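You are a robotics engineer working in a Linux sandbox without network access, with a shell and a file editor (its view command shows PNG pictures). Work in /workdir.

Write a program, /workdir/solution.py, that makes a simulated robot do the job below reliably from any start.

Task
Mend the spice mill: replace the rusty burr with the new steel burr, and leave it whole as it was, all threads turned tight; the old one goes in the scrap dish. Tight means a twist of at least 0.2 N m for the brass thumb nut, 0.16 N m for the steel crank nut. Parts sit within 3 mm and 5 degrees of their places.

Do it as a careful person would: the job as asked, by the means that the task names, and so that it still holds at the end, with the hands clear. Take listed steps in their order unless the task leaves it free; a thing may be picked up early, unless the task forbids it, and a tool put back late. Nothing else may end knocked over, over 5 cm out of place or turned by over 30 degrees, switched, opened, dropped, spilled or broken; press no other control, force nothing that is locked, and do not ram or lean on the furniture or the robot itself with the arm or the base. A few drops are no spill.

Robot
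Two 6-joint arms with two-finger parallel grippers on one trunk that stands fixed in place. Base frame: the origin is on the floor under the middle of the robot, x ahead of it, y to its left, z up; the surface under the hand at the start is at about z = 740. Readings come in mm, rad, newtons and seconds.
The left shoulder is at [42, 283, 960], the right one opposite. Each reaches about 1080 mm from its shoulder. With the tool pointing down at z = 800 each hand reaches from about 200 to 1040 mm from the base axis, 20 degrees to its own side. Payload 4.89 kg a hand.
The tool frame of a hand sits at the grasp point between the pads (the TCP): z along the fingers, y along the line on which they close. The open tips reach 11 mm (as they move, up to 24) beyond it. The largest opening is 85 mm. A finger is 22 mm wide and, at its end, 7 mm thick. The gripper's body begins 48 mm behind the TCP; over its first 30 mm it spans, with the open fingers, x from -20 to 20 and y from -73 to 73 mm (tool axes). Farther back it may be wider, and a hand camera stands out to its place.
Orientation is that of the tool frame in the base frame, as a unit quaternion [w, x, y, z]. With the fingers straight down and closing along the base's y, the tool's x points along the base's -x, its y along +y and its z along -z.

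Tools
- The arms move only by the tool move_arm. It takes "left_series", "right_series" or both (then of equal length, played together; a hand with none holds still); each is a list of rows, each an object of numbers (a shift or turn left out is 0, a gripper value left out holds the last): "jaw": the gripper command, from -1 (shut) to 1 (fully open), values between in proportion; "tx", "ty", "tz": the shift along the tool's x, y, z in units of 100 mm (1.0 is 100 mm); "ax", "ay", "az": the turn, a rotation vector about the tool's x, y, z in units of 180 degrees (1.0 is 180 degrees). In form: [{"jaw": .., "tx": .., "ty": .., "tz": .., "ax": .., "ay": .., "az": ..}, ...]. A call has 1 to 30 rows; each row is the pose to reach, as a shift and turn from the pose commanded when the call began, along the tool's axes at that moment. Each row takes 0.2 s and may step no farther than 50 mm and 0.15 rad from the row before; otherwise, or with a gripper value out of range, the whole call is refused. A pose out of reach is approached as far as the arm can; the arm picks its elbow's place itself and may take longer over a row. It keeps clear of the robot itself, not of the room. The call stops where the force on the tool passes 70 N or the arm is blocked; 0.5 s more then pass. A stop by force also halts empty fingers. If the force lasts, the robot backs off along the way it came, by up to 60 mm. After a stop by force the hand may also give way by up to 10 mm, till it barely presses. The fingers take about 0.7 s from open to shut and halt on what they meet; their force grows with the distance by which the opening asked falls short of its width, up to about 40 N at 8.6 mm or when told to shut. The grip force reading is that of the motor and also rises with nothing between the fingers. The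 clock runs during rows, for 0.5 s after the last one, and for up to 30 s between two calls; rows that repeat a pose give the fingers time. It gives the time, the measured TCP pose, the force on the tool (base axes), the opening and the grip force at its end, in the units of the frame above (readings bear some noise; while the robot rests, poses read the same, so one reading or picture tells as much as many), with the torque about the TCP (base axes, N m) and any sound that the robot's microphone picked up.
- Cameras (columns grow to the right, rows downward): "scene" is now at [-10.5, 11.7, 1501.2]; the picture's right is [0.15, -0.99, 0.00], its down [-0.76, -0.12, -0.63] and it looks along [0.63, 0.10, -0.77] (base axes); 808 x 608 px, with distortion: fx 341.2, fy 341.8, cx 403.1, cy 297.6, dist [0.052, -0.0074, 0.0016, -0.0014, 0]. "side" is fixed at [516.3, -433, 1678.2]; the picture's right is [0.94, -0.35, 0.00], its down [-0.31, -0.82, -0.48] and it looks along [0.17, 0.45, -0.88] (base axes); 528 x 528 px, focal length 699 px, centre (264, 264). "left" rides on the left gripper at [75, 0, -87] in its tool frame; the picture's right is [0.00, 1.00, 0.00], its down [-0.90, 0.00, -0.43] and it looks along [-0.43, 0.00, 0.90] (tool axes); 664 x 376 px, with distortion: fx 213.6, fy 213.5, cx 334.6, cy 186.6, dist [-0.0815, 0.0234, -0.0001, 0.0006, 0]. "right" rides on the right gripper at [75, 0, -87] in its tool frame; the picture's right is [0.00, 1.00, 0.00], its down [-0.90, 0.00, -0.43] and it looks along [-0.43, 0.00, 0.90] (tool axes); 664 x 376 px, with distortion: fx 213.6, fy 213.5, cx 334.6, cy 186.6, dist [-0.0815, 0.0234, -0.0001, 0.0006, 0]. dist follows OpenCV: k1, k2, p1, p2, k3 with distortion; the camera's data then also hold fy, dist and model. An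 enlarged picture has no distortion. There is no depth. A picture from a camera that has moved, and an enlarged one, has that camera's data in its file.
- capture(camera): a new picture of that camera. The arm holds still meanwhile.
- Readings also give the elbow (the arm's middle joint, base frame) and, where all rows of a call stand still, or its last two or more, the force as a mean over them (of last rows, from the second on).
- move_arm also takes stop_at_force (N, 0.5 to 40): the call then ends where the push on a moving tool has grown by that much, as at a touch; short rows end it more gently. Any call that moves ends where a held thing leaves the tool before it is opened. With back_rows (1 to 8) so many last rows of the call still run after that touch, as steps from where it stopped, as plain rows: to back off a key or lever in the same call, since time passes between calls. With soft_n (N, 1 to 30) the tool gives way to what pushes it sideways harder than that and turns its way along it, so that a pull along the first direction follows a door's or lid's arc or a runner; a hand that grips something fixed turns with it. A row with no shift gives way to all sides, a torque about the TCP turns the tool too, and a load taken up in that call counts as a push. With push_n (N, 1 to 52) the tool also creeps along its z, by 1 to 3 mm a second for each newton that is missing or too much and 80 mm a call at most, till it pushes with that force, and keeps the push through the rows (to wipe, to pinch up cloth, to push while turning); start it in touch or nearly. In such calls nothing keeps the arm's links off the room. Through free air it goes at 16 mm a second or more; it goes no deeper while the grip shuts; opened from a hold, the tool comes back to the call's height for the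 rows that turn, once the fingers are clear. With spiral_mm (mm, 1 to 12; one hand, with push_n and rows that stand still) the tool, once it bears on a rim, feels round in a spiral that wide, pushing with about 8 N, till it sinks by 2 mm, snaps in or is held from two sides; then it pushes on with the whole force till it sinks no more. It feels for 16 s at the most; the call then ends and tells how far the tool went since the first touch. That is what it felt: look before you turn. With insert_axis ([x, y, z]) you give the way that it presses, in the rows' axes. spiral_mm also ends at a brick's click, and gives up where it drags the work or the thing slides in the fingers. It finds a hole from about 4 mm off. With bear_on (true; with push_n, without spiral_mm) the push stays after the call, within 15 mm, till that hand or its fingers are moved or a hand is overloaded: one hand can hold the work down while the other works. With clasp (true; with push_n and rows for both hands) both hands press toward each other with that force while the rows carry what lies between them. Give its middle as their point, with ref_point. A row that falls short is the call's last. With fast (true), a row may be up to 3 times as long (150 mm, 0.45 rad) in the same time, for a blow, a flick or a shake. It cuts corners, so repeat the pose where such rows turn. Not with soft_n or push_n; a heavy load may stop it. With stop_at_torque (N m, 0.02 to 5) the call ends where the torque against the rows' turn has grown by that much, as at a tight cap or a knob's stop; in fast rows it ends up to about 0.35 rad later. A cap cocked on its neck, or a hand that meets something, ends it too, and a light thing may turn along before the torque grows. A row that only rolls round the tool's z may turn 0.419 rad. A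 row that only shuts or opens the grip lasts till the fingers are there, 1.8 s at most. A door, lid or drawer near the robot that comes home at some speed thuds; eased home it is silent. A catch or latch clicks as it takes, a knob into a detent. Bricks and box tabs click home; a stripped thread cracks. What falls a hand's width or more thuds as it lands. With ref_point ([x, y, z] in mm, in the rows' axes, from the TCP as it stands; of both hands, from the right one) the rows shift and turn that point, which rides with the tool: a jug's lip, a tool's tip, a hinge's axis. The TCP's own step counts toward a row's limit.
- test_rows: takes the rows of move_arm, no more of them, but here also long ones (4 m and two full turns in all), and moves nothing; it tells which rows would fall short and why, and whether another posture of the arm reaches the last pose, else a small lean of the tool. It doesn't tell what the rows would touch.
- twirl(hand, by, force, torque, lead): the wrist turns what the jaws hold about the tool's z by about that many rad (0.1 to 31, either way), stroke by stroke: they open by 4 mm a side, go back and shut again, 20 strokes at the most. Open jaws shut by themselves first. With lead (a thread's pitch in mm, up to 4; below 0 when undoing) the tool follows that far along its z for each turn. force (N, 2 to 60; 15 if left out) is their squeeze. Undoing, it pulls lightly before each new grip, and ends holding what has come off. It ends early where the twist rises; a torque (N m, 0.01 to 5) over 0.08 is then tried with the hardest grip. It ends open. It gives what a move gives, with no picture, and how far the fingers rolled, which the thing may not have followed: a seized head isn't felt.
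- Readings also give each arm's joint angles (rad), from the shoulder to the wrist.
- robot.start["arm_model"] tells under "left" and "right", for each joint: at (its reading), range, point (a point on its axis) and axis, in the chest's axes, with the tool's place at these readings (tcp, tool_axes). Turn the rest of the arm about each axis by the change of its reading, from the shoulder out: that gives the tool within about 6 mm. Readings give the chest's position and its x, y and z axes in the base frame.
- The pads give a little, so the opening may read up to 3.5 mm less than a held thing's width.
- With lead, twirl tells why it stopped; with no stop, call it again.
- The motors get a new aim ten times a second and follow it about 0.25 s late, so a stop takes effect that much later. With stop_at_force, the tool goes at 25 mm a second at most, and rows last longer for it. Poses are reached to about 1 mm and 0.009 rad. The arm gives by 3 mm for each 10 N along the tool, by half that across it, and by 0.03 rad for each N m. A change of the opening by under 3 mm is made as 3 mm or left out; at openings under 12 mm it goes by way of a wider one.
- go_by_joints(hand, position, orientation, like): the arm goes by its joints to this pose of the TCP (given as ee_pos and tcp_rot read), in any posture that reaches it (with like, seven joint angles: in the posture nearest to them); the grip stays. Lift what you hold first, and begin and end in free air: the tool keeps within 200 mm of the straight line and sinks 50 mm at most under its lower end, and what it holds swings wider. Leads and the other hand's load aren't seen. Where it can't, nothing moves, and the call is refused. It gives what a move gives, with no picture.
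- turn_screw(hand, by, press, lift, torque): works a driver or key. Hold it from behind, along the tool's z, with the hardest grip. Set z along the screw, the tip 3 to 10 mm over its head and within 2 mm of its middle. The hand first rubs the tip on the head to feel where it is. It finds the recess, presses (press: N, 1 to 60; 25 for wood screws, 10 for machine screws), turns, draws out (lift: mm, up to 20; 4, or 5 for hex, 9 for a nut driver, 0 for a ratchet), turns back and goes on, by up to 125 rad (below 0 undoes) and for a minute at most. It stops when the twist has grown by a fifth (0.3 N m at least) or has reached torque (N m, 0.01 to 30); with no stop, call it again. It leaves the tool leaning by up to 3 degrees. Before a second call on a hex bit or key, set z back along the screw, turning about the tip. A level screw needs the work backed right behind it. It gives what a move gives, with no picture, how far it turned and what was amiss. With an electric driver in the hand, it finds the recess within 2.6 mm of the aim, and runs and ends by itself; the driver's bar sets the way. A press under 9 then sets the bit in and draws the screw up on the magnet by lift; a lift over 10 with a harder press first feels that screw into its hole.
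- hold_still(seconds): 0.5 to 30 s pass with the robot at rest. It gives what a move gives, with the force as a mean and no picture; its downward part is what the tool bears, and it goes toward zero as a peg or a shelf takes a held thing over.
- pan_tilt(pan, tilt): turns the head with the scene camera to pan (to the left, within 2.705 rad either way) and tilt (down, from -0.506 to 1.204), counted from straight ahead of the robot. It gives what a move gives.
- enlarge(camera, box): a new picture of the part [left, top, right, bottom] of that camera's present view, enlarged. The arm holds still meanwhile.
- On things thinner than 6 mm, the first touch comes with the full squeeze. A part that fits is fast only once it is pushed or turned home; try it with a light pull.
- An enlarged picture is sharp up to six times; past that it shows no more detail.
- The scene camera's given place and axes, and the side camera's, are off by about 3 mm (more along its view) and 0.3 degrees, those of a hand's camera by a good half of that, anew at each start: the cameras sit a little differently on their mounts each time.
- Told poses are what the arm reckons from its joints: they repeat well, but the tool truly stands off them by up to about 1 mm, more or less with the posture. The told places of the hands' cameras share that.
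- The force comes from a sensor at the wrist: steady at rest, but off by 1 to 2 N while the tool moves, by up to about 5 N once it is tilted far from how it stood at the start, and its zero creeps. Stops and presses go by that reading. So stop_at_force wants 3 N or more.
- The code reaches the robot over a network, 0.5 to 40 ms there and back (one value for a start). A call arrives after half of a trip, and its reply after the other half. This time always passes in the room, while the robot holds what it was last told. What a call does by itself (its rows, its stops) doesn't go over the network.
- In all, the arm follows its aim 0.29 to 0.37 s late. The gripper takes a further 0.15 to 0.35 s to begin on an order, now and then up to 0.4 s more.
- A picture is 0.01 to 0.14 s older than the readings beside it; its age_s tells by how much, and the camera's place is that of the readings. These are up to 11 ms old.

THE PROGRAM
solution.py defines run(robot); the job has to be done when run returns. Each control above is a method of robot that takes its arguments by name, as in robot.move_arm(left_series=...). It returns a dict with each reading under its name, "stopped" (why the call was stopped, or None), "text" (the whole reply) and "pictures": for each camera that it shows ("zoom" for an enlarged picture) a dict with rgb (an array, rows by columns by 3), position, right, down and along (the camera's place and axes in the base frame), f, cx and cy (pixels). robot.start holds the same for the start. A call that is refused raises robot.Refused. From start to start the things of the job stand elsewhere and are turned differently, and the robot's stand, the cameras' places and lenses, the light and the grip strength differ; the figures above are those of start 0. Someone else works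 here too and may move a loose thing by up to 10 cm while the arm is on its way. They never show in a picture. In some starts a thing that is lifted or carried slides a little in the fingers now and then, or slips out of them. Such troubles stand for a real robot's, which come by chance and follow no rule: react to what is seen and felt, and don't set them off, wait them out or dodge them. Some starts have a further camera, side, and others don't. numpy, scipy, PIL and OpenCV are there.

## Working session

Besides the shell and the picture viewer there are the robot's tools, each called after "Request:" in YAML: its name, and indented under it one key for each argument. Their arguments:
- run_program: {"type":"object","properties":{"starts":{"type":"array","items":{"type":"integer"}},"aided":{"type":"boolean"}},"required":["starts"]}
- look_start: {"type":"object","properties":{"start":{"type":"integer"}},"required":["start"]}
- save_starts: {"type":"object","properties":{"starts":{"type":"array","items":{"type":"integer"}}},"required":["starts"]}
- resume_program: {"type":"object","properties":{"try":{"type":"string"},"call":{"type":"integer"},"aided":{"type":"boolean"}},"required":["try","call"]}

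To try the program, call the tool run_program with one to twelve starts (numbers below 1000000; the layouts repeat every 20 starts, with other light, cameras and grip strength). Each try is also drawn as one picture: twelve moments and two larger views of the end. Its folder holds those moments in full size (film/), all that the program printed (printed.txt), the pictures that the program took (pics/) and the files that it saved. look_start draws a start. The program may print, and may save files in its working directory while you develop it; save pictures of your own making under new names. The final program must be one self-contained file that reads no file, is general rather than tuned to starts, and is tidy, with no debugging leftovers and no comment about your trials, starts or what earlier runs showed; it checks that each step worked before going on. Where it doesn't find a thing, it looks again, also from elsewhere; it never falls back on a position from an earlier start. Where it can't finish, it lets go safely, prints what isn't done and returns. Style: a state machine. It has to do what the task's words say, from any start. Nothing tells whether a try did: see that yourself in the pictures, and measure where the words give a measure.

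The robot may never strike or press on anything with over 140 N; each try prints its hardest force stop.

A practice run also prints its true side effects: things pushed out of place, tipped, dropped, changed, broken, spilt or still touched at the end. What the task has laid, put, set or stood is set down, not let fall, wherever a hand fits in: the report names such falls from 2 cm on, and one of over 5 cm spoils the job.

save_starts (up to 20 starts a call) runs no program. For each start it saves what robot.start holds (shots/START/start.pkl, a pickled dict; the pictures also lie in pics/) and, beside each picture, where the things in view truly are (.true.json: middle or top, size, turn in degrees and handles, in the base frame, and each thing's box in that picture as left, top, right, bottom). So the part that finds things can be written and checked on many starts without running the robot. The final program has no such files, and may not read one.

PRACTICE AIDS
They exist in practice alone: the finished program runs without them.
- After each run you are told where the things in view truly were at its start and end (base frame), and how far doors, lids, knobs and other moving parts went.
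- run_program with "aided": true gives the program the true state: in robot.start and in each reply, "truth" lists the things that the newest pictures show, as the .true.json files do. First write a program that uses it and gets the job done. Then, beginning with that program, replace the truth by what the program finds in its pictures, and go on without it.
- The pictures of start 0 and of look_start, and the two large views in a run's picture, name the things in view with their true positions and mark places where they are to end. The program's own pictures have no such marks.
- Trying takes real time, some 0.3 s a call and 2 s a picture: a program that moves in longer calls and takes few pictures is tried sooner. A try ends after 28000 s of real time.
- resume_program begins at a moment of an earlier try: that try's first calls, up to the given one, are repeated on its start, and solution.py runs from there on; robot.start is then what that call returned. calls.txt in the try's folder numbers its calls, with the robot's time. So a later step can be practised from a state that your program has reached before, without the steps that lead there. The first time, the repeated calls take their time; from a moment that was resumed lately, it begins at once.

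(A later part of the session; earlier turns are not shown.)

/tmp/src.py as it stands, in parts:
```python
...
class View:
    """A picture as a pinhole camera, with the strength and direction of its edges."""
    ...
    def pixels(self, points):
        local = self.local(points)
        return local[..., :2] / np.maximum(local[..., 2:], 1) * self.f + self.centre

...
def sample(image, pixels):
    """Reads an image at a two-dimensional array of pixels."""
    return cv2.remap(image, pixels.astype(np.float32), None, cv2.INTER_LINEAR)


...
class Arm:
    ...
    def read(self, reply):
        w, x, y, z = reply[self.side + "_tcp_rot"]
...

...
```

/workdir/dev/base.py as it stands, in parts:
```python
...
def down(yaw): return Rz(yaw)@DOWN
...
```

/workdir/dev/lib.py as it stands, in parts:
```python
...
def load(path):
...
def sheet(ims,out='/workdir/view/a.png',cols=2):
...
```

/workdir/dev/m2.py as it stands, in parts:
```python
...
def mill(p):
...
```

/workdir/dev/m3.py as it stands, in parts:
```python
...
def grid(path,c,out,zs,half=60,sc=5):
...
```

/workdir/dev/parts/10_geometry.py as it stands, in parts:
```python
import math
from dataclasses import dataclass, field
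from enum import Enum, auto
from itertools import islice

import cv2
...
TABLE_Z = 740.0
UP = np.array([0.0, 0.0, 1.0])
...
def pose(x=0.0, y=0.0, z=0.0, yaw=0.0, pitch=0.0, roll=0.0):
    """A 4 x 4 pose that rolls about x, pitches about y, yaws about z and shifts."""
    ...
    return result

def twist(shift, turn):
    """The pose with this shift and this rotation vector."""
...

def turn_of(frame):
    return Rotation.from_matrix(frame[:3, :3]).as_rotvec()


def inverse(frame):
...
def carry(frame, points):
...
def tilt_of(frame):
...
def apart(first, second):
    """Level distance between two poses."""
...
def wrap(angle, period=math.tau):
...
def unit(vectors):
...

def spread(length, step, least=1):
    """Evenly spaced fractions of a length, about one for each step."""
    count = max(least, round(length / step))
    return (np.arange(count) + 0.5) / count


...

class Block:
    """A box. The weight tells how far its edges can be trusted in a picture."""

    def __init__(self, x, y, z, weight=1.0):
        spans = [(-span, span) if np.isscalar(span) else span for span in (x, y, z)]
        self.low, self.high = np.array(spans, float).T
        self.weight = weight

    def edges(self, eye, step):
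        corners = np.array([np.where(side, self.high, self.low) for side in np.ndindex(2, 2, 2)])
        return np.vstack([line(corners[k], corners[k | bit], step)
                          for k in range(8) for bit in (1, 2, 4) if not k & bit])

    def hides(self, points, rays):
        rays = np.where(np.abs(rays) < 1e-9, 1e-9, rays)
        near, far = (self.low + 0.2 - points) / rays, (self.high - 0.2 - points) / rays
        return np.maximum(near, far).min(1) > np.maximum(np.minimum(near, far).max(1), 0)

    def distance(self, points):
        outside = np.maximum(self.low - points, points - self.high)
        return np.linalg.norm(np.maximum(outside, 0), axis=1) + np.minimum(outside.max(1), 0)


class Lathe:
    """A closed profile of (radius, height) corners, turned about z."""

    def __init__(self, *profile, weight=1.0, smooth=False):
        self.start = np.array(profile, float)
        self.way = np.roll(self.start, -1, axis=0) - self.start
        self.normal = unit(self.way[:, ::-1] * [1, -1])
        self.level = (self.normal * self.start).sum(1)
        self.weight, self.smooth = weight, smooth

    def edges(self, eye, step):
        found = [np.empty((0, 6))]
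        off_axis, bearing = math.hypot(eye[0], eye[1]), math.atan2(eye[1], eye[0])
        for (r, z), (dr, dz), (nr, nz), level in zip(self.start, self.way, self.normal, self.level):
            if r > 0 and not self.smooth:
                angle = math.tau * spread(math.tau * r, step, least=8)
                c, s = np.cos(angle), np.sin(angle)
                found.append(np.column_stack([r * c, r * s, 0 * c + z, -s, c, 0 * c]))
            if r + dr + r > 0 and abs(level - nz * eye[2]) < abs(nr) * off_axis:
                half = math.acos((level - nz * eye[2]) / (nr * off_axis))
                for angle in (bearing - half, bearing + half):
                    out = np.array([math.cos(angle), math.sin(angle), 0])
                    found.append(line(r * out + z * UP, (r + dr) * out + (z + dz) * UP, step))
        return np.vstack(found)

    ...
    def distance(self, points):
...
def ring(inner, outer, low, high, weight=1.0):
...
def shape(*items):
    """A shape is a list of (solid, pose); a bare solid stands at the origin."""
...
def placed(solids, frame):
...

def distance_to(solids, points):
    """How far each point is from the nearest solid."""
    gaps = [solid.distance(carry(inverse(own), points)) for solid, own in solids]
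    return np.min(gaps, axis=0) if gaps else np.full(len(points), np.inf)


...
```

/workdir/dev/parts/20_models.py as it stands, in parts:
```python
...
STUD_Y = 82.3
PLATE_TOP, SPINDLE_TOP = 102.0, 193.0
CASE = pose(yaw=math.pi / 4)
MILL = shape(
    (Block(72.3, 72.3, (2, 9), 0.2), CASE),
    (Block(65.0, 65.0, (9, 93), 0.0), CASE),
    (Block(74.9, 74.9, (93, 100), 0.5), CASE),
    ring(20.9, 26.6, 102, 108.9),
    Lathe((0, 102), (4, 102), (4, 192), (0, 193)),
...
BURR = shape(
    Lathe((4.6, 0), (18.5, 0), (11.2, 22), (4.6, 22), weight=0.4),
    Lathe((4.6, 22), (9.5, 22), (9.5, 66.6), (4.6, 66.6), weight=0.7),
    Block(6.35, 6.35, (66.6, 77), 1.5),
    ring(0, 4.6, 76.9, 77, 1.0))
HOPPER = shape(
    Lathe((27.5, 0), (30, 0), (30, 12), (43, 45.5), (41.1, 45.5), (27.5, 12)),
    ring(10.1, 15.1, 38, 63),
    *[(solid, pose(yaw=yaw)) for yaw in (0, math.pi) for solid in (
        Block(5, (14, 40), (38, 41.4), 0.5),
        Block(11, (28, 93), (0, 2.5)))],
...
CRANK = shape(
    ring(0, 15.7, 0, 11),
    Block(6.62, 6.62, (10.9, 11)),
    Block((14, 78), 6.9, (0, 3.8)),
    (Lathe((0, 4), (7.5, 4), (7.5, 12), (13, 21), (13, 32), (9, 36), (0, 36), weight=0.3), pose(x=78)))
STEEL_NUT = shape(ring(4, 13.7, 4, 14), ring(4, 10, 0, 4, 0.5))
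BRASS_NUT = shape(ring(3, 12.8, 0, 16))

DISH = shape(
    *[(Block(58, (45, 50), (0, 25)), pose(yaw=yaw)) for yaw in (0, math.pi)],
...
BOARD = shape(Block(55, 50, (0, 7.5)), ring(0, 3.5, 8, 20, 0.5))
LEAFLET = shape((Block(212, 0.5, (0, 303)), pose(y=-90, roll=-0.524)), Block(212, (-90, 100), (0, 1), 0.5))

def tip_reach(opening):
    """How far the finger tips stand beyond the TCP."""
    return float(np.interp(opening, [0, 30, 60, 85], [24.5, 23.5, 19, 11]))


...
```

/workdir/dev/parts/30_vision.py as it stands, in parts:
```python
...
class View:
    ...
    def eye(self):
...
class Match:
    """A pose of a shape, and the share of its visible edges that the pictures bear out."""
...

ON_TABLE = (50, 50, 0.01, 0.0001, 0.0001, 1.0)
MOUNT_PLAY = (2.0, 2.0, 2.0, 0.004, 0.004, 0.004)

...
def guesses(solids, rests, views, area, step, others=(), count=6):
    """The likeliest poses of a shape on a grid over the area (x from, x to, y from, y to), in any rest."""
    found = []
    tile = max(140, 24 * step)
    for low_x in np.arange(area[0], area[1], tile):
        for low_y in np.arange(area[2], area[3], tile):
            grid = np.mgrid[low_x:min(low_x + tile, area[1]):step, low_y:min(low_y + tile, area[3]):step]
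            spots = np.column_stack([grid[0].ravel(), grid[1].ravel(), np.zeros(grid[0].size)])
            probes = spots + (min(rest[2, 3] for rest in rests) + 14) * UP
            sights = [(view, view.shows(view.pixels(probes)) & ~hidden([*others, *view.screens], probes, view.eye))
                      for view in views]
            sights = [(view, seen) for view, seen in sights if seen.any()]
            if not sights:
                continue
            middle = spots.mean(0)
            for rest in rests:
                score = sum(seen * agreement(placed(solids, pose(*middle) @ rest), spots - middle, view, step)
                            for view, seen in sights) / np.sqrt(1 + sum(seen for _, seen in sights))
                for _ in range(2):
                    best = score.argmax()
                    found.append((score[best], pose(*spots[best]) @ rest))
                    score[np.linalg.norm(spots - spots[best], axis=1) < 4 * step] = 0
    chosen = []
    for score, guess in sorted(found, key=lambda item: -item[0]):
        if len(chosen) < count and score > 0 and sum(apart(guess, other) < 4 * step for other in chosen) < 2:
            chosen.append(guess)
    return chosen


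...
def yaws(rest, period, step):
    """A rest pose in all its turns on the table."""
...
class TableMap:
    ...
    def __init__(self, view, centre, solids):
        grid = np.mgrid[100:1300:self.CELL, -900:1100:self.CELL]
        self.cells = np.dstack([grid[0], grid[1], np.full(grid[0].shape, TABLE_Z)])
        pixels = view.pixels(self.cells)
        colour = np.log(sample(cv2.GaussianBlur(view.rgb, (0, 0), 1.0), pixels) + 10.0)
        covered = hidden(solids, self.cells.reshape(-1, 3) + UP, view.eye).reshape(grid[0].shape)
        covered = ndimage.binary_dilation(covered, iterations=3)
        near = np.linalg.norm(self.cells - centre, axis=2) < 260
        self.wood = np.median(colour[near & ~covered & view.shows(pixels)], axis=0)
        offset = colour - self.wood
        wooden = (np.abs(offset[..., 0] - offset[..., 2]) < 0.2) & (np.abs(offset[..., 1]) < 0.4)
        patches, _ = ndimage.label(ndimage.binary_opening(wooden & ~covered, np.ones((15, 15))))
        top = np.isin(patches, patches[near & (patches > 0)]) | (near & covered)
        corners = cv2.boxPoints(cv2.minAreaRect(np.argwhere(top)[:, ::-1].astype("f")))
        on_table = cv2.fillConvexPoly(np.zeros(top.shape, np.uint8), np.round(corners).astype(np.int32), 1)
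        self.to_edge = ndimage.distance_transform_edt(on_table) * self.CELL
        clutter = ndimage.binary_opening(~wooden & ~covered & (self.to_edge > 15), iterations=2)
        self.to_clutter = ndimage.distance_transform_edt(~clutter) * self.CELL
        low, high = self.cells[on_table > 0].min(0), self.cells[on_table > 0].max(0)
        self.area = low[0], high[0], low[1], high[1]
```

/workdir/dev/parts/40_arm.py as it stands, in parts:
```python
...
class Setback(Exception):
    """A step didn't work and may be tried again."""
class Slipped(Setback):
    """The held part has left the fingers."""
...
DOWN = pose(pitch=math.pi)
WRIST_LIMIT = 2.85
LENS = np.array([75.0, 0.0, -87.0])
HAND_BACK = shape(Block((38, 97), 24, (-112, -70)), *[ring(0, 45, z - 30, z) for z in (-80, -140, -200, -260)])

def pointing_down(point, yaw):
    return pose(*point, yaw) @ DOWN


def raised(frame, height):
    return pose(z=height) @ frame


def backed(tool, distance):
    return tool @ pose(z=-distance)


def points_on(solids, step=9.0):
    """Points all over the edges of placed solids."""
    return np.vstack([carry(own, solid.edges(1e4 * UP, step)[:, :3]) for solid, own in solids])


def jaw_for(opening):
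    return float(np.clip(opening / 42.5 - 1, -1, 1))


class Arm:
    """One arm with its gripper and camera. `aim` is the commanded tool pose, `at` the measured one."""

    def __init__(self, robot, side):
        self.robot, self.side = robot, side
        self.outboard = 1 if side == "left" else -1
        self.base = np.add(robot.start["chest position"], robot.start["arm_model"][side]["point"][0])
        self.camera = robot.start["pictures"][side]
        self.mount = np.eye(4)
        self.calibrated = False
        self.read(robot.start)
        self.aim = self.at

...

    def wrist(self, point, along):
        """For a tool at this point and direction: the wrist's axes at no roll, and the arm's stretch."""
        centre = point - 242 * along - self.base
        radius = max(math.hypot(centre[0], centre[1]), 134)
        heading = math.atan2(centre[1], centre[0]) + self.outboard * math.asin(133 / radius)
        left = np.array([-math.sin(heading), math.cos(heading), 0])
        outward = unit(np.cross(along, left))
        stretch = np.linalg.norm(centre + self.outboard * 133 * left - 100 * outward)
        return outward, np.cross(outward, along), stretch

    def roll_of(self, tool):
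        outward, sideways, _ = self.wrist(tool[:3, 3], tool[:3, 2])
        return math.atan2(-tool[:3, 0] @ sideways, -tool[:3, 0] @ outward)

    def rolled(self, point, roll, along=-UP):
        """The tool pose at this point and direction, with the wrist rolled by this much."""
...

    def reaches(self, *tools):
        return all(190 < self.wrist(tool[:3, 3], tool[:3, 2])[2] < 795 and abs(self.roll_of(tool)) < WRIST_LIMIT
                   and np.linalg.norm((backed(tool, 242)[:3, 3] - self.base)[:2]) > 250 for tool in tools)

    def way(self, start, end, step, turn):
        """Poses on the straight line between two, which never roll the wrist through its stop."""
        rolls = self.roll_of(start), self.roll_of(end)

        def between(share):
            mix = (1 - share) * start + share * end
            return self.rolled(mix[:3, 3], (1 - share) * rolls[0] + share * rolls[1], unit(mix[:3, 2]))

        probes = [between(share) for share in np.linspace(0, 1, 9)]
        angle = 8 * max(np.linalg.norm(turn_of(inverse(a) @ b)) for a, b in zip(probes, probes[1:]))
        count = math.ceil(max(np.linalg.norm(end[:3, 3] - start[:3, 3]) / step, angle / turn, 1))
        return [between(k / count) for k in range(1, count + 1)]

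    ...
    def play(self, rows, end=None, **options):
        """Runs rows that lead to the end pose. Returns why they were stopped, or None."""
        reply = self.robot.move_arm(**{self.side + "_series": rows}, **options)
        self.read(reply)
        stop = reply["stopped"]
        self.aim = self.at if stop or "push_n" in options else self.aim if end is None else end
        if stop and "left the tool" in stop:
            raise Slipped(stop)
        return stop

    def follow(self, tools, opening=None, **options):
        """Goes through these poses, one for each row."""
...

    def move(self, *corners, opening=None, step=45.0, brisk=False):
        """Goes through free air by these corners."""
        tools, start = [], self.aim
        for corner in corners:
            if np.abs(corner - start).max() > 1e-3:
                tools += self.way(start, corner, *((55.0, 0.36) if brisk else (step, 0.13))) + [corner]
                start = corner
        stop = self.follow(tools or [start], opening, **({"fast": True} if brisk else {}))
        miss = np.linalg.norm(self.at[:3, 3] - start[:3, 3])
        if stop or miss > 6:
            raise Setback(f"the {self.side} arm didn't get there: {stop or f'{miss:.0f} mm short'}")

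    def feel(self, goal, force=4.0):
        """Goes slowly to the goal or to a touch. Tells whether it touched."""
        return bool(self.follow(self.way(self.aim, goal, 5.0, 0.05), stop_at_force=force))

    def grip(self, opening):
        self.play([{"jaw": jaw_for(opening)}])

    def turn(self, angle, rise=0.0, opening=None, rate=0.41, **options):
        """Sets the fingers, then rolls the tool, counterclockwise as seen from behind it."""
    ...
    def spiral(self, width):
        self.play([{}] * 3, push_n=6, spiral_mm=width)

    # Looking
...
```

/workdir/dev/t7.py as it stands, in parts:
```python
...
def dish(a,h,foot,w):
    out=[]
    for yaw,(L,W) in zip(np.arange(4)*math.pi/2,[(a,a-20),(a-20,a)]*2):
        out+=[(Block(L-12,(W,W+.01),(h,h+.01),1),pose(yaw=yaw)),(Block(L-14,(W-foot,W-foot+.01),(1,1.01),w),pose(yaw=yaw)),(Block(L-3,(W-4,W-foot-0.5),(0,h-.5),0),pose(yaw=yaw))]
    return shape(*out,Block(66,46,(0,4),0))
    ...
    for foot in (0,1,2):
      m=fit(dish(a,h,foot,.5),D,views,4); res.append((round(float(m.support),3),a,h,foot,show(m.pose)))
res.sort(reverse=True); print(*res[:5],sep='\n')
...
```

```bash
cd /workdir && python3 - <<'E'
p='dev/parts/10_geometry.py'; s=open(p).read()
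s=s.replace("""        return np.maximum(near, far).min(1) > np.maximum(np.minimum(near, far).max(1), 0)
""","""        solid = (self.high - self.low).min() > 0.4
        return solid & (np.maximum(near, far).min(1) > np.maximum(np.minimum(near, far).max(1), 0))
""")
open(p,'w').write(s)
E
cd dev && sed -i '/^# stable rests/,$d' t7.py && sed -i 's/(h,h+.01),1)/(h,h+.01),.25)/; s/dish(a,h,foot,.5)/dish(a,h,foot,.12)/g' t7.py && python3 t7.py
```

```text
(0.648, 70, 25, 2, '(657.2 -151.7 740.0 yaw -90.3 tilt 0.0)')
(0.627, 69.5, 23, 0, '(659.0 -151.2 740.0 yaw -90.0 tilt 0.0)')
(0.622, 70, 25, 0, '(657.1 -151.7 740.0 yaw -90.2 tilt 0.0)')
(0.619, 70, 25, 1, '(657.1 -151.6 740.0 yaw -90.2 tilt 0.0)')
(0.607, 70, 24, 2, '(657.4 -152.1 740.0 yaw -90.5 tilt 0.0)')
[0.86, 0.49, 0.68, 0.68, 0.17] [0.0, 0.09, 0.11, 0.16, 0.0]
0 [134.0, 94.0] ['0.42', '0.48'] ['0.48/1', '0.48/1', '0.38/282', '0.32/28']
2 [134.0, 94.0] ['0.46', '0.62'] ['0.62/4', '0.62/4', '0.38/25', '0.38/25']
4 [134.0, 94.0] ['0.45', '0.51'] ['0.52/8', '0.51/2', '0.43/32', '0.43/32']
6 [134.0, 94.0] ['0.44', '0.59'] ['0.59/2', '0.59/2', '0.36/244', '0.32/263']
8 [134.0, 94.0] ['0.41', '0.44'] ['0.44/4', '0.44/6', '0.43/166', '0.43/166']
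10 [134.0, 94.0] ['0.42', '0.54'] ['0.54/3', '0.54/2', '0.44/16', '0.38/16']
12 [134.0, 94.0] ['0.41', '0.60'] ['0.58/0', '0.57/1', '0.40/25', '0.39/175']
14 [134.0, 94.0] ['0.45', '0.60'] ['0.60/0', '0.60/0', '0.34/218', '0.33/220']
16 [134.0, 94.0] ['0.41', '0.49'] ['0.49/1', '0.48/2', '0.40/21', '0.40/21']
18 [134.0, 94.0] ['0.45', '0.60'] ['0.60/0', '0.60/0', '0.36/244', '0.36/26']
```

```bash
cd /workdir && cat > dev/t8.py <<'E'
from lib import *
ims=[]
for n in range(4):
    d=pickle.load(open(f'/workdir/runs/016_start{n}/debug.pkl','rb'))
    t=d['table']; sc=View(d['start']['pictures']['scene'])
    top=sample(sc.rgb,sc.pixels(t['cells'])).copy()
    top[t['to_clutter']==0]=(255,0,0); top[(t['to_edge']>0)&(t['to_edge']<8)]=(0,255,0)
    for k,s in d['states'].items():
        for p in pickle.loads(s)['parts']:
            if p['pose'] is not None: cv2.circle(top,(int((p['pose'][1,3]+900)/5),int((p['pose'][0,3]-100)/5)),3,(0,0,255),-1)
    ims.append(cv2.resize(top[::-1,::-1],None,fx=1.6,fy=1.6))
sheet(ims)
E
cd dev && python3 t8.py
```

```text
(no output)
```

View /workdir/view/a.png

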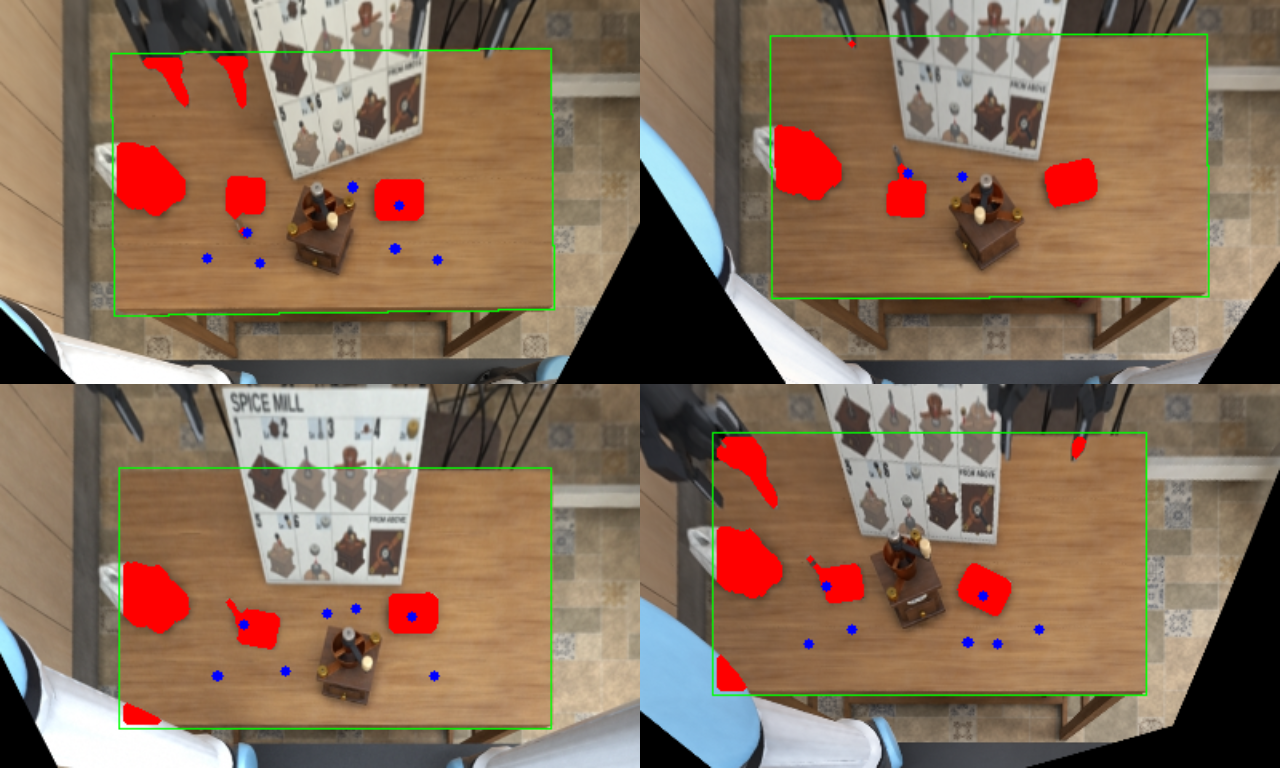

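```bash
cd /workdir && cp -r dev/parts dev/parts_v1 && python3 - <<'E'
p='dev/parts/10_geometry.py'; s=open(p).read()
s=s.replace('''import math
from dataclasses import dataclass, field
from enum import Enum, auto
from itertools import islice
''','''"""Mends the spice mill: takes it apart, swaps the rusty burr for the steel one and builds it up again.

Things are found by fitting the edges of simple solid models to pictures. Poses are 4 x 4 matrices,
in millimetres and radians.
"""

import math
from contextlib import suppress
from dataclasses import dataclass
from enum import Enum, auto
from functools import cached_property
from itertools import islice, product
''')
s=s.replace('''def turn_of(frame):''','''def rotation(frame):
    """The same turn without the shift."""
    return twist(np.zeros(3), turn_of(frame))


def raised(frame, height):
    return pose(z=height) @ frame


def turn_of(frame):''')
s=s.replace('''def spread(length''','''def limited(vector, length):
    return vector * min(1.0, length / max(np.linalg.norm(vector), 1e-9))


def spread(length''')
s=s.replace('''class Block:
    """A box. The weight tells how far its edges can be trusted in a picture."""
''','''class Solid:
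    """A piece of a model. Its weight tells how far its edges can be trusted in a picture."""

    @cached_property
    def points(self):
        """Points all over its edges."""
        return np.vstack([self.edges(1e4 * UP, 7.0), self.edges(np.array([1e4, 0, 0]), 21.0)])[:, :3]


class Block(Solid):
    """A box, given by its spans or half widths."""
''')
s=s.replace("class Lathe:","class Lathe(Solid):")
s=s.replace("def __init__(self, *profile, weight=1.0, smooth=False):","def __init__(self, *profile, weight=1.0):")
s=s.replace("self.weight, self.smooth = weight, smooth","self.weight = weight")
s=s.replace("if r > 0 and not self.smooth:","if r > 0:")
s=s.replace('''def distance_to(solids, points):
    """How far each point is from the nearest solid."""
    gaps = [solid.distance(carry(inverse(own), points)) for solid, own in solids]
    return np.min(gaps, axis=0) if gaps else np.full(len(points), np.inf)
''','''def points_on(solids):
    return np.vstack([carry(own, solid.points) for solid, own in solids])


def lowest(solids):
    return points_on(solids)[:, 2].min()


def distance_to(solids, points):
    """How far each point is from the nearest solid."""
    gaps = [solid.distance((points - own[:3, 3]) @ own[:3, :3]) for solid, own in solids]
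    return np.min(gaps, axis=0) if gaps else np.full(len(points), np.inf)


def gap(first, second, enough=30.0):
    """The least distance between two sets of placed solids, up to what is enough."""
    least = enough
    for solids, others in ((first, second), (second, first)):
        points = points_on(others)
        for solid, own in solids:
            local = (points - own[:3, 3]) @ own[:3, :3]
            near = (local > solid.points.min(0) - enough) & (local < solid.points.max(0) + enough)
            least = solid.distance(local[near.all(1)]).min(initial=least)
    return least


def resting(solids, up=UP):
    """The pose of a shape that lies over the origin on a level top, with this direction of its own up."""
    axis = np.cross(up, UP) if abs(up[2]) < 0.999 else np.array([1.0, 0, 0])
    turned = twist(np.zeros(3), unit(axis) * math.acos(np.clip(unit(np.asarray(up))[2], -1, 1)))
    points = points_on(placed(solids, turned))
    middle = (points.min(0) + points.max(0)) / 2
    return pose(-middle[0], -middle[1], -points[:, 2].min()) @ turned
''')
open(p,'w').write(s)

p='dev/parts/20_models.py'; s=open(p).read()
a=s.index("DISH = shape("); b=s.index("BOARD = ")
s=s[:a]+'''DISH_FLOOR = 4.0
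DISH = shape(
    Block(66, 46, (0, DISH_FLOOR), 0.0),
    *[(solid, pose(yaw=side * math.pi / 2)) for side, (half, out) in enumerate([(70, 50), (50, 70)] * 2)
      for solid in (Block(half - 12, (out, out + 0.01), (25, 25.01), 0.25),
                    Block(half - 14, (out - 2, out - 1.99), (1, 1.01), 0.12),
                    Block(half - 3, (out - 4, out - 2.5), (0, 24.5), 0.0))])

'''+s[b:]
a=s.index("def tip_reach")
s=s[:a]+'''# The hand, in the tool frame.

LENS = np.array([75.0, 0.0, -87.0])
HAND_BACK = shape(Block((38, 97), 24, (-112, -70)), *[ring(0, 45, z - 50, z) for z in (-80, -160, -240)])
WRIST_JOINT = Block(50, 50, 50)


def tip_reach(opening):
    """How far the finger tips stand beyond the TCP."""
    return float(np.interp(opening, [0, 30, 60, 85], [24.5, 23.5, 19, 11]))


def gripper(opening):
    """Fingers and palm at this opening."""
    tip, pad = tip_reach(opening), opening / 2
    finger = (Block(11, (pad, pad + 7), (tip - 38, tip)),
              Block(13, (pad + 5, pad + 16), (tip - 46, tip - 11)),
              Block(19, (max(pad - 5, 0), pad + 30), (-78, tip - 38)))
    return shape(*[(solid, pose(yaw=yaw)) for yaw in (0, math.pi) for solid in finger],
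                 Block(20, 45, (-78, -48)))
'''
open(p,'w').write(s)

p='dev/parts/30_vision.py'; s=open(p).read()
s=s.replace("sum(apart(guess, other) < 4 * step for other in chosen) < 2","sum(apart(guess, other) < 4 * step for other in chosen) < 3")
s=s.replace('''ON_TABLE = (50, 50, 0.01, 0.0001, 0.0001, 1.0)
''','''def best_of(matches):
    return max(matches, key=lambda match: match.support, default=Match(np.eye(4)))


# How far a pose may be off in x, y, z and in its turns about them.
ON_TABLE = (50, 50, 0.01, 0.0001, 0.0001, 1.0)
LOOSE = (50, 50, 3.0, 0.05, 0.05, 1.0)
ON_PEG = (0.15, 0.15, 4.0, 0.005, 0.005, 0.2)
SLID = (0.1, 0.1, 4.0, 0.002, 0.002, 0.002)
SWUNG = (1.5, 0.3, 4.0, 0.004, 0.03, 0.02)
''')
open(p,'w').write(s)

p='dev/parts/40_arm.py'; s=open(p).read()
a=s.index("LENS = np"); b=s.index("def pointing_down")
s=s[:a]+"\n\n"+s[b:]
a=s.index("def raised"); b=s.index("def backed"); s=s[:a]+s[b:]
a=s.index("def points_on"); b=s.index("def jaw_for"); s=s[:a]+s[b:]
s=s.replace('''        self.calibrated = False
''','''        self.calibrated = False
        self.holding = 0.0
''')
s=s.replace('''    """One arm with its gripper and camera. `aim` is the commanded tool pose, `at` the measured one."""''',
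'''    """One arm with its gripper and camera.

    `aim` is the commanded tool pose, `at` the measured one, `holding` the width of what it carries.
    """''')
a=s.index("    def wrist(self"); b=s.index("    def roll_of")
s=s[:a]+'''    def wrist(self, point, along):
        """For a tool at this point and direction: the wrist's axes at no roll, and its two inner joints."""
        centre = point - 242 * along
        x, y, _ = centre - self.base
        heading = math.atan2(y, x) + self.outboard * math.asin(133 / max(math.hypot(x, y), 134))
        left = np.array([-math.sin(heading), math.cos(heading), 0])
        outward = unit(np.cross(along, left))
        bend = centre - 100 * outward
        return outward, np.cross(outward, along), (bend, bend + self.outboard * 133 * left)

'''+s[b:]
a=s.index("    def reaches(self"); b=s.index("    def way(self")
s=s[:a]+'''    def reaches(self, *tools):
        return all(190 < np.linalg.norm(self.wrist(tool[:3, 3], tool[:3, 2])[2][1] - self.base) < 795
                   and np.linalg.norm((backed(tool, 242)[:3, 3] - self.base)[:2]) > 250
                   and abs(self.roll_of(tool)) < WRIST_LIMIT for tool in tools)

    def reaches_down(self, *points):
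        return self.reaches(*[self.rolled(point, 0) for point in points])

    def body(self, tool, opening):
        """The solids of hand and wrist with the tool at this pose."""
        joints = self.wrist(tool[:3, 3], tool[:3, 2])[2]
        return placed(gripper(opening) + HAND_BACK, tool) + [(WRIST_JOINT, pose(*joint)) for joint in joints]

'''+s[b:]
s=s.replace('''        if stop and "left the tool" in stop:
            raise Slipped(stop)
        return stop''','''        if "left the tool" in (stop or "") or self.opening < self.holding - 4:
            self.holding = 0.0
            raise Slipped("it slipped out of the fingers")
        return stop''')
a=s.index("    def move(self"); b=s.index("    def feel(self")
s=s[:a]+'''    def move(self, *corners, opening=None, step=45.0, brisk=False):
        """Goes through free air by these corners, and corrects what the readings show to be missing."""
        for _ in range(2):
            tools, start = [], self.aim
            for corner in corners:
                if np.abs(corner - start).max() > 1e-3:
                    tools += self.way(start, corner, *((55.0, 0.36) if brisk else (step, 0.13))) + [corner]
                    start = corner
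            stop = self.follow(tools or [start], opening, **({"fast": True} if brisk else {}))
            lag = inverse(self.at) @ self.aim
            self.aim = self.at @ twist(limited(lag[:3, 3], 0.6), limited(turn_of(lag), 0.005))
            miss = np.linalg.norm(self.at[:3, 3] - start[:3, 3])
            if stop or miss < (8.0 if brisk else 1.5):
                break
            corners = [start]
        if stop or miss > 8:
            raise Setback(f"the {self.side} arm didn't get there: {stop or f'{miss:.0f} mm short'}")

'''+s[b:]
s=s.replace('''    def grip(self, opening):
        self.play([{"jaw": jaw_for(opening)}])
''','''    def grip(self, opening):
        self.holding = 0.0
        self.play([{"jaw": jaw_for(opening)}])
''')
s=s.replace('''        self.play([{}] * 3, push_n=6, spiral_mm=width)
''','''        """Feels round for a hole under a light push."""
        self.play([{}] * 3, push_n=6, spiral_mm=width)

    def wiggle(self, angle):
        """Rocks the tool about its axis under a light push."""
        shares = np.sin(np.linspace(0, math.tau, 13)[1:])
        self.play([{"az": float(share * angle / math.pi)} for share in shares], push_n=4)
''')
open(p,'w').write(s)
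E
cat > dev/parts/50_world.py <<'E'


# ---------------------------------------------------------------- what is known of the table

FLAT = pose(z=TABLE_Z)
PITCH = 1.0


@dataclass(eq=False)
class Part:
    """A part of the mill. It is on the mill, in a hand, loose at `pose`, or lost."""
    name: str
    solids: list
    seat: np.ndarray            # its pose on the mill
    grip_z: float               # height of the TCP over its foot in a grasp from above
    holds: list                 # middle and width of each round stretch to grasp, the usual one first
    ups: list                   # its own directions that may point up when it lies loose
    releases: tuple             # tilts at which it may be let go on the way to standing it up
    period: float = 0.0         # the turn after which it fits again; 0 if it is round
    turns: float = 0.0          # about how many turns of thread hold it
    torque: float = 0.0         # the twist at which it is tight
    tint: tuple = None          # weights of red, green, blue, and a limit, that tell it from its twin
    on_mill: bool = True
    settled: bool = True        # checked on its seat, or set down by the hand
    lift: float = 0.0           # how far up its thread it stands
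    pose: np.ndarray = None
    in_hand: np.ndarray = None  # its pose in the tool frame
    last_seen: np.ndarray = None

    @property
    def width(self):
        return self.holds[0][1]

    @property
    def lost(self):
        return not self.on_mill and self.pose is None and self.in_hand is None

    @property
    def peg_top(self):
        """The top of the spindle or stud that it goes on, over the table."""
        return SPINDLE_TOP if abs(self.seat[1, 3]) < 1 else STUD_TOP

    @cached_property
    def radius(self):
        """Half the length of the room that it takes on the table."""
        return np.abs(points_on(placed(self.solids, resting(self.solids)))[:, :2]).max()

    def middle(self, at):
        points = points_on(placed(self.solids, at))
        return (points.min(0) + points.max(0)) / 2

    def rests(self, level):
        """All its poses on a level top at this height, over the origin."""
        found = []
        for up in map(np.array, self.ups):
            rest = raised(resting(self.solids, up), level)
            upright = abs(up[2]) == 1
            step = (0.15 if not upright or self.radius > 50 else 0.5) * (1 if self.period else 2)
            found += yaws(rest, self.period if upright else math.tau, step)
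        return found

    def lose(self, at):
        self.on_mill, self.settled, self.pose, self.in_hand, self.last_seen = False, False, None, None, at


def nut(name, solids, seat, width, **facts):
    return Part(name, solids, seat, 25, [((0, 0, 8.5), width)], releases=(0, 0.35, math.pi / 2), **facts)


def burr(name, **facts):
    return Part(name, BURR, pose(z=PLATE_TOP), 66, [((0, 0, 50), 19)], releases=(0,), period=math.pi / 2,
                ups=[(0, 0, 1), (0.29, 0, 0.96), (0.99, 0, -0.14)], **facts)


class World:
    """Where the mill, its parts and the things around it are."""

    def __init__(self):
        self.steel_nut = nut("steel crank nut", STEEL_NUT, pose(z=180), 27.5, turns=7.3, torque=0.16,
                             ups=[(0, 0, 1), (1, 0, 0), (0, 0, -1)], tint=((0, -1, 1), -0.25))
        self.brass_nuts = [nut("brass thumb nut", BRASS_NUT, pose(0, y, 105), 26, turns=6.4, torque=0.2,
                               ups=[(0, 0, 1), (1, 0, 0)], tint=((0, 1, -1), 0.25))
                           for y in (STUD_Y, -STUD_Y)]
        self.crank = Part("crank", CRANK, pose(z=168.6), 25, [((0, 0, 5.5), 31), ((78, 0, 26), 26)],
                          releases=(0, 0.35, 1.2), period=math.tau,
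                          ups=[(0, 0, 1), (0.28, 0, -0.96), *[(x, side * y, z) for side in (1, -1) for x, y, z in (
                              (-0.04, 1, 0), (-0.11, 0.95, 0.29), (0.25, 0.38, -0.89))]])
        self.hopper = Part("hopper", HOPPER, pose(z=PLATE_TOP), 68, [((0, 0, 55), 30), ((0, 0, 6), 60)],
                           releases=(0, 0.3, 1.29), period=math.pi,
                           ups=[(0, 0, 1), (0.96, 0, 0.27), (0, 0, -1), (0.53, 0, -0.85), (0, 0.53, -0.85),
                                (0.37, 0.37, -0.85), (0.37, -0.37, -0.85)])
        self.old_burr = burr("rusty burr", tint=((1, -1, 0), 0.1))
        self.new_burr = burr("steel burr", tint=((-1, 1, 0), -0.15), on_mill=False)
        self.parts = [self.steel_nut, *self.brass_nuts, self.crank, self.hopper, self.old_burr, self.new_burr]
        self.mill = self.dish = self.board = self.leaflet = self.table = None

    def seat_of(self, part, lift=0.0):
        return raised(self.mill @ part.seat, lift)

    def pose_of(self, part):
        return self.seat_of(part, part.lift) if part.on_mill else part.pose

    def assembly(self, *without):
        """The mill with the parts that are on it, in its own frame."""
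        return MILL + [solid for part in self.parts if part.on_mill and part not in without
                       for solid in placed(part.solids, raised(part.seat, part.lift))]

    def solids(self, *without):
        """All known solids but those of the given parts and shapes."""
        things = [(self.assembly(*without), self.mill), (DISH, self.dish), (BOARD, self.board),
                  (LEAFLET, self.leaflet), *[(part.solids, part.pose) for part in self.parts if part not in without]]
        return [solid for solids, at in things if at is not None and not any(solids is other for other in without)
                for solid in placed(solids, at)]

    def obstacles(self, *without):
        return self.solids(*without) + ([] if self.table is None else self.table.clutter)

    def on_table(self, part):
        return part.pose is not None and lowest(placed(part.solids, part.pose)) < TABLE_Z + 2.5

    def in_dish(self, part):
        if part.pose is None:
            return False
        points = points_on(placed(part.solids, inverse(self.dish) @ part.pose))
        return (np.abs(points[:, :2]).max(0) < (68, 48)).all() and points[:, 2].min() < DISH_FLOOR + 4

    def free_places(self, part, arms):
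        """Places on bare table where the part could wait, near the mill and away from the edge first."""
        table = self.table
        cells = table.cells[::3, ::3].reshape(-1, 3)
        to_edge, to_clutter = (grid[::3, ::3].ravel() for grid in (table.to_edge, table.to_clutter))
        size = min(part.radius, 60)
        room = np.minimum(to_clutter, distance_to(self.solids(part), cells + 4 * UP)) - size
        to_mill = np.linalg.norm(cells - self.mill[:3, 3], axis=1)
        cost = (to_mill + 4 * np.maximum(size + 195 - to_mill, 0)
                + 3 * np.maximum(170 - to_edge, 0) + 5 * np.maximum(65 - room, 0))
        cost[(room < 15) | (to_edge < size + 40)] = np.inf
        while np.isfinite(cost.min()):
            cell = cells[cost.argmin()]
            cost[np.linalg.norm(cells - cell, axis=1) < 25] = np.inf
            if all(arm.reaches_down(cell + 20 * UP, cell + 330 * UP) for arm in arms):
                yield pose(*cell)


# ---------------------------------------------------------------- grasps

SLACK = 15.0
HOVER = 55.0


@dataclass
class Grasp:
    """A tool pose in a part's frame, what the fingers take there, and how the part is to be set down."""
    tool: np.ndarray
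    centre: tuple
    width: float
    rest: np.ndarray


def headroom(tool, hand):
    """How high the hand's points stay over z = 0, less a margin that grows away from the finger tips."""
    return (carry(tool, hand)[:, 2] - np.clip(0.12 * (hand[:, 2].max() - hand[:, 2]), 0, 12)).min()


def room_for(world, arm, part, grasp):
    """How much room the open hand has on its way to the grasp."""
    tool = world.pose_of(part) @ grasp.tool
    if not arm.reaches(tool, backed(tool, HOVER)):
        return -math.inf
    return min(gap(arm.body(backed(tool, back), grasp.width + SLACK), world.solids(part)) for back in (0, 30))


def grasp_from_above(world, arm, part, to_mill):
    """The best grasp along the axis of an upright part, or None. It may have to suit the seat as well."""
    at = world.pose_of(part)
    if tilt_of(at) > 0.6:
        return None
    if part is world.crank:
        turns = [side + off for side in (math.pi, 0) for off in (0, 0.3, -0.3)]
    else:
        turns = np.arange(0, math.tau, math.pi / 8)
    options = []
    for turn in turns:
        grasp = Grasp(pointing_down(part.grip_z * UP, turn), *part.holds[0], resting(part.solids))
        room = room_for(world, arm, part, grasp)
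        seated = [world.seat_of(part) @ pose(yaw=yaw) @ grasp.tool for yaw in seat_turns(part)]
        if room > 1.0 and (not to_mill or any(arm.reaches(tool, raised(tool, 100)) for tool in seated)):
            skew = abs(wrap(turn, min(part.period, math.pi))) if part.period else 0
            options.append((min(room, 20) - 20 * skew - 2 * abs(arm.roll_of(at @ grasp.tool)), grasp))
    return max(options, key=lambda option: option[0], default=(0, None))[1]


def seat_turns(part):
    """The turns about its axis in which a part fits its seat."""
    return np.arange(0, math.tau - 0.1, part.period or math.pi / 6)


def grasp_aslant(world, arm, part):
    """The grasp that stands a part up best, or else just moves it as it lies; None if there is none."""
    at = world.pose_of(part)
    up = at[2, :3]
    level = math.atan2(up[1], up[0])
    options = []
    for centre, width in part.holds:
        hand = points_on(gripper(width) + HAND_BACK)
        for turn, pitch in product(level + np.arange(0, math.tau, math.pi / 12), np.radians(np.arange(-175, 181, 5))):
            frame = pose(*centre, turn, pitch) @ DOWN
            sideways, steepness = up @ frame[:3, 1], -up @ frame[:3, 2]
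            if abs(sideways) > 0.3 or steepness < 0.42:
                continue
            tools = ((depth, backed(frame, tip_reach(width) - depth)) for depth in (11, 8, 5, 3))
            depth, tool = next(((depth, tool) for depth, tool in tools
                                if headroom(raised(at @ tool, -TABLE_Z), hand) > 1.5), (0, None))
            if tool is None:
                continue
            cost = 20 * abs(sideways) - depth - 15 * steepness
            options.append((cost + 100, Grasp(tool, centre, width, resting(part.solids, up))))
            for tilt in part.releases:
                if tilt == 0 or tilt < tilt_of(at) - 0.7:
                    rest = resting(part.solids, pose(yaw=turn, pitch=math.copysign(tilt, pitch))[:3, 2])
                    fall = (part.middle(rest) - part.middle(resting(part.solids)))[2] * (part.radius > 50)
                    short = max(-headroom(rest @ tool, hand), 0)
                    if short < 5 and fall < 18:
                        options.append((cost + 25 * tilt + fall + short + 15 * (rest @ tool)[2, 2],
                                        Grasp(tool, centre, width, rest)))
    for _, grasp in sorted(options, key=lambda option: option[0]):
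        fingers = placed(gripper(grasp.width + 4) + gripper(grasp.width + SLACK), grasp.tool)
        if (arm.reaches(at @ grasp.tool) and gap(fingers, part.solids, 2) > 0.5
                and room_for(world, arm, part, grasp) > 1.5):
            return grasp
    return None
E
python3 - <<'E'
p='/workdir/dev/parts/20_models.py'; s=open(p).read()
s=s.replace("PLATE_TOP, SPINDLE_TOP = 102.0, 193.0","PLATE_TOP, STUD_TOP, SPINDLE_TOP = 102.0, 117.0, 193.0")
open(p,'w').write(s)
p='/workdir/dev/parts/30_vision.py'; s=open(p).read()
a=s.index("        clutter = ndimage.binary_opening(~wooden")
s=s[:a]+'''        low, high = self.cells[on_table > 0].min(0), self.cells[on_table > 0].max(0)
        self.area = low[0], high[0], low[1], high[1]

        clutter = ndimage.binary_opening(~wooden & ~covered & (self.to_edge > 15), iterations=2)
        self.to_clutter = ndimage.distance_transform_edt(~clutter) * self.CELL
        heaps = [self.cells[box] for box in ndimage.find_objects(ndimage.label(clutter)[0])]
        self.clutter = shape(*[Block((heap[0, 0, 0], heap[-1, 0, 0]), (heap[0, 0, 1], heap[0, -1, 1]),
                                     (TABLE_Z, TABLE_Z + 90)) for heap in heaps if min(heap.shape[:2]) > 12])

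    def avoid(self, point):
        """Notes that something lies at this point."""
        self.to_clutter = np.minimum(self.to_clutter, np.linalg.norm((self.cells - point)[..., :2], axis=2) - 50)
'''
open(p,'w').write(s)
E
```

```text
(no output)
```

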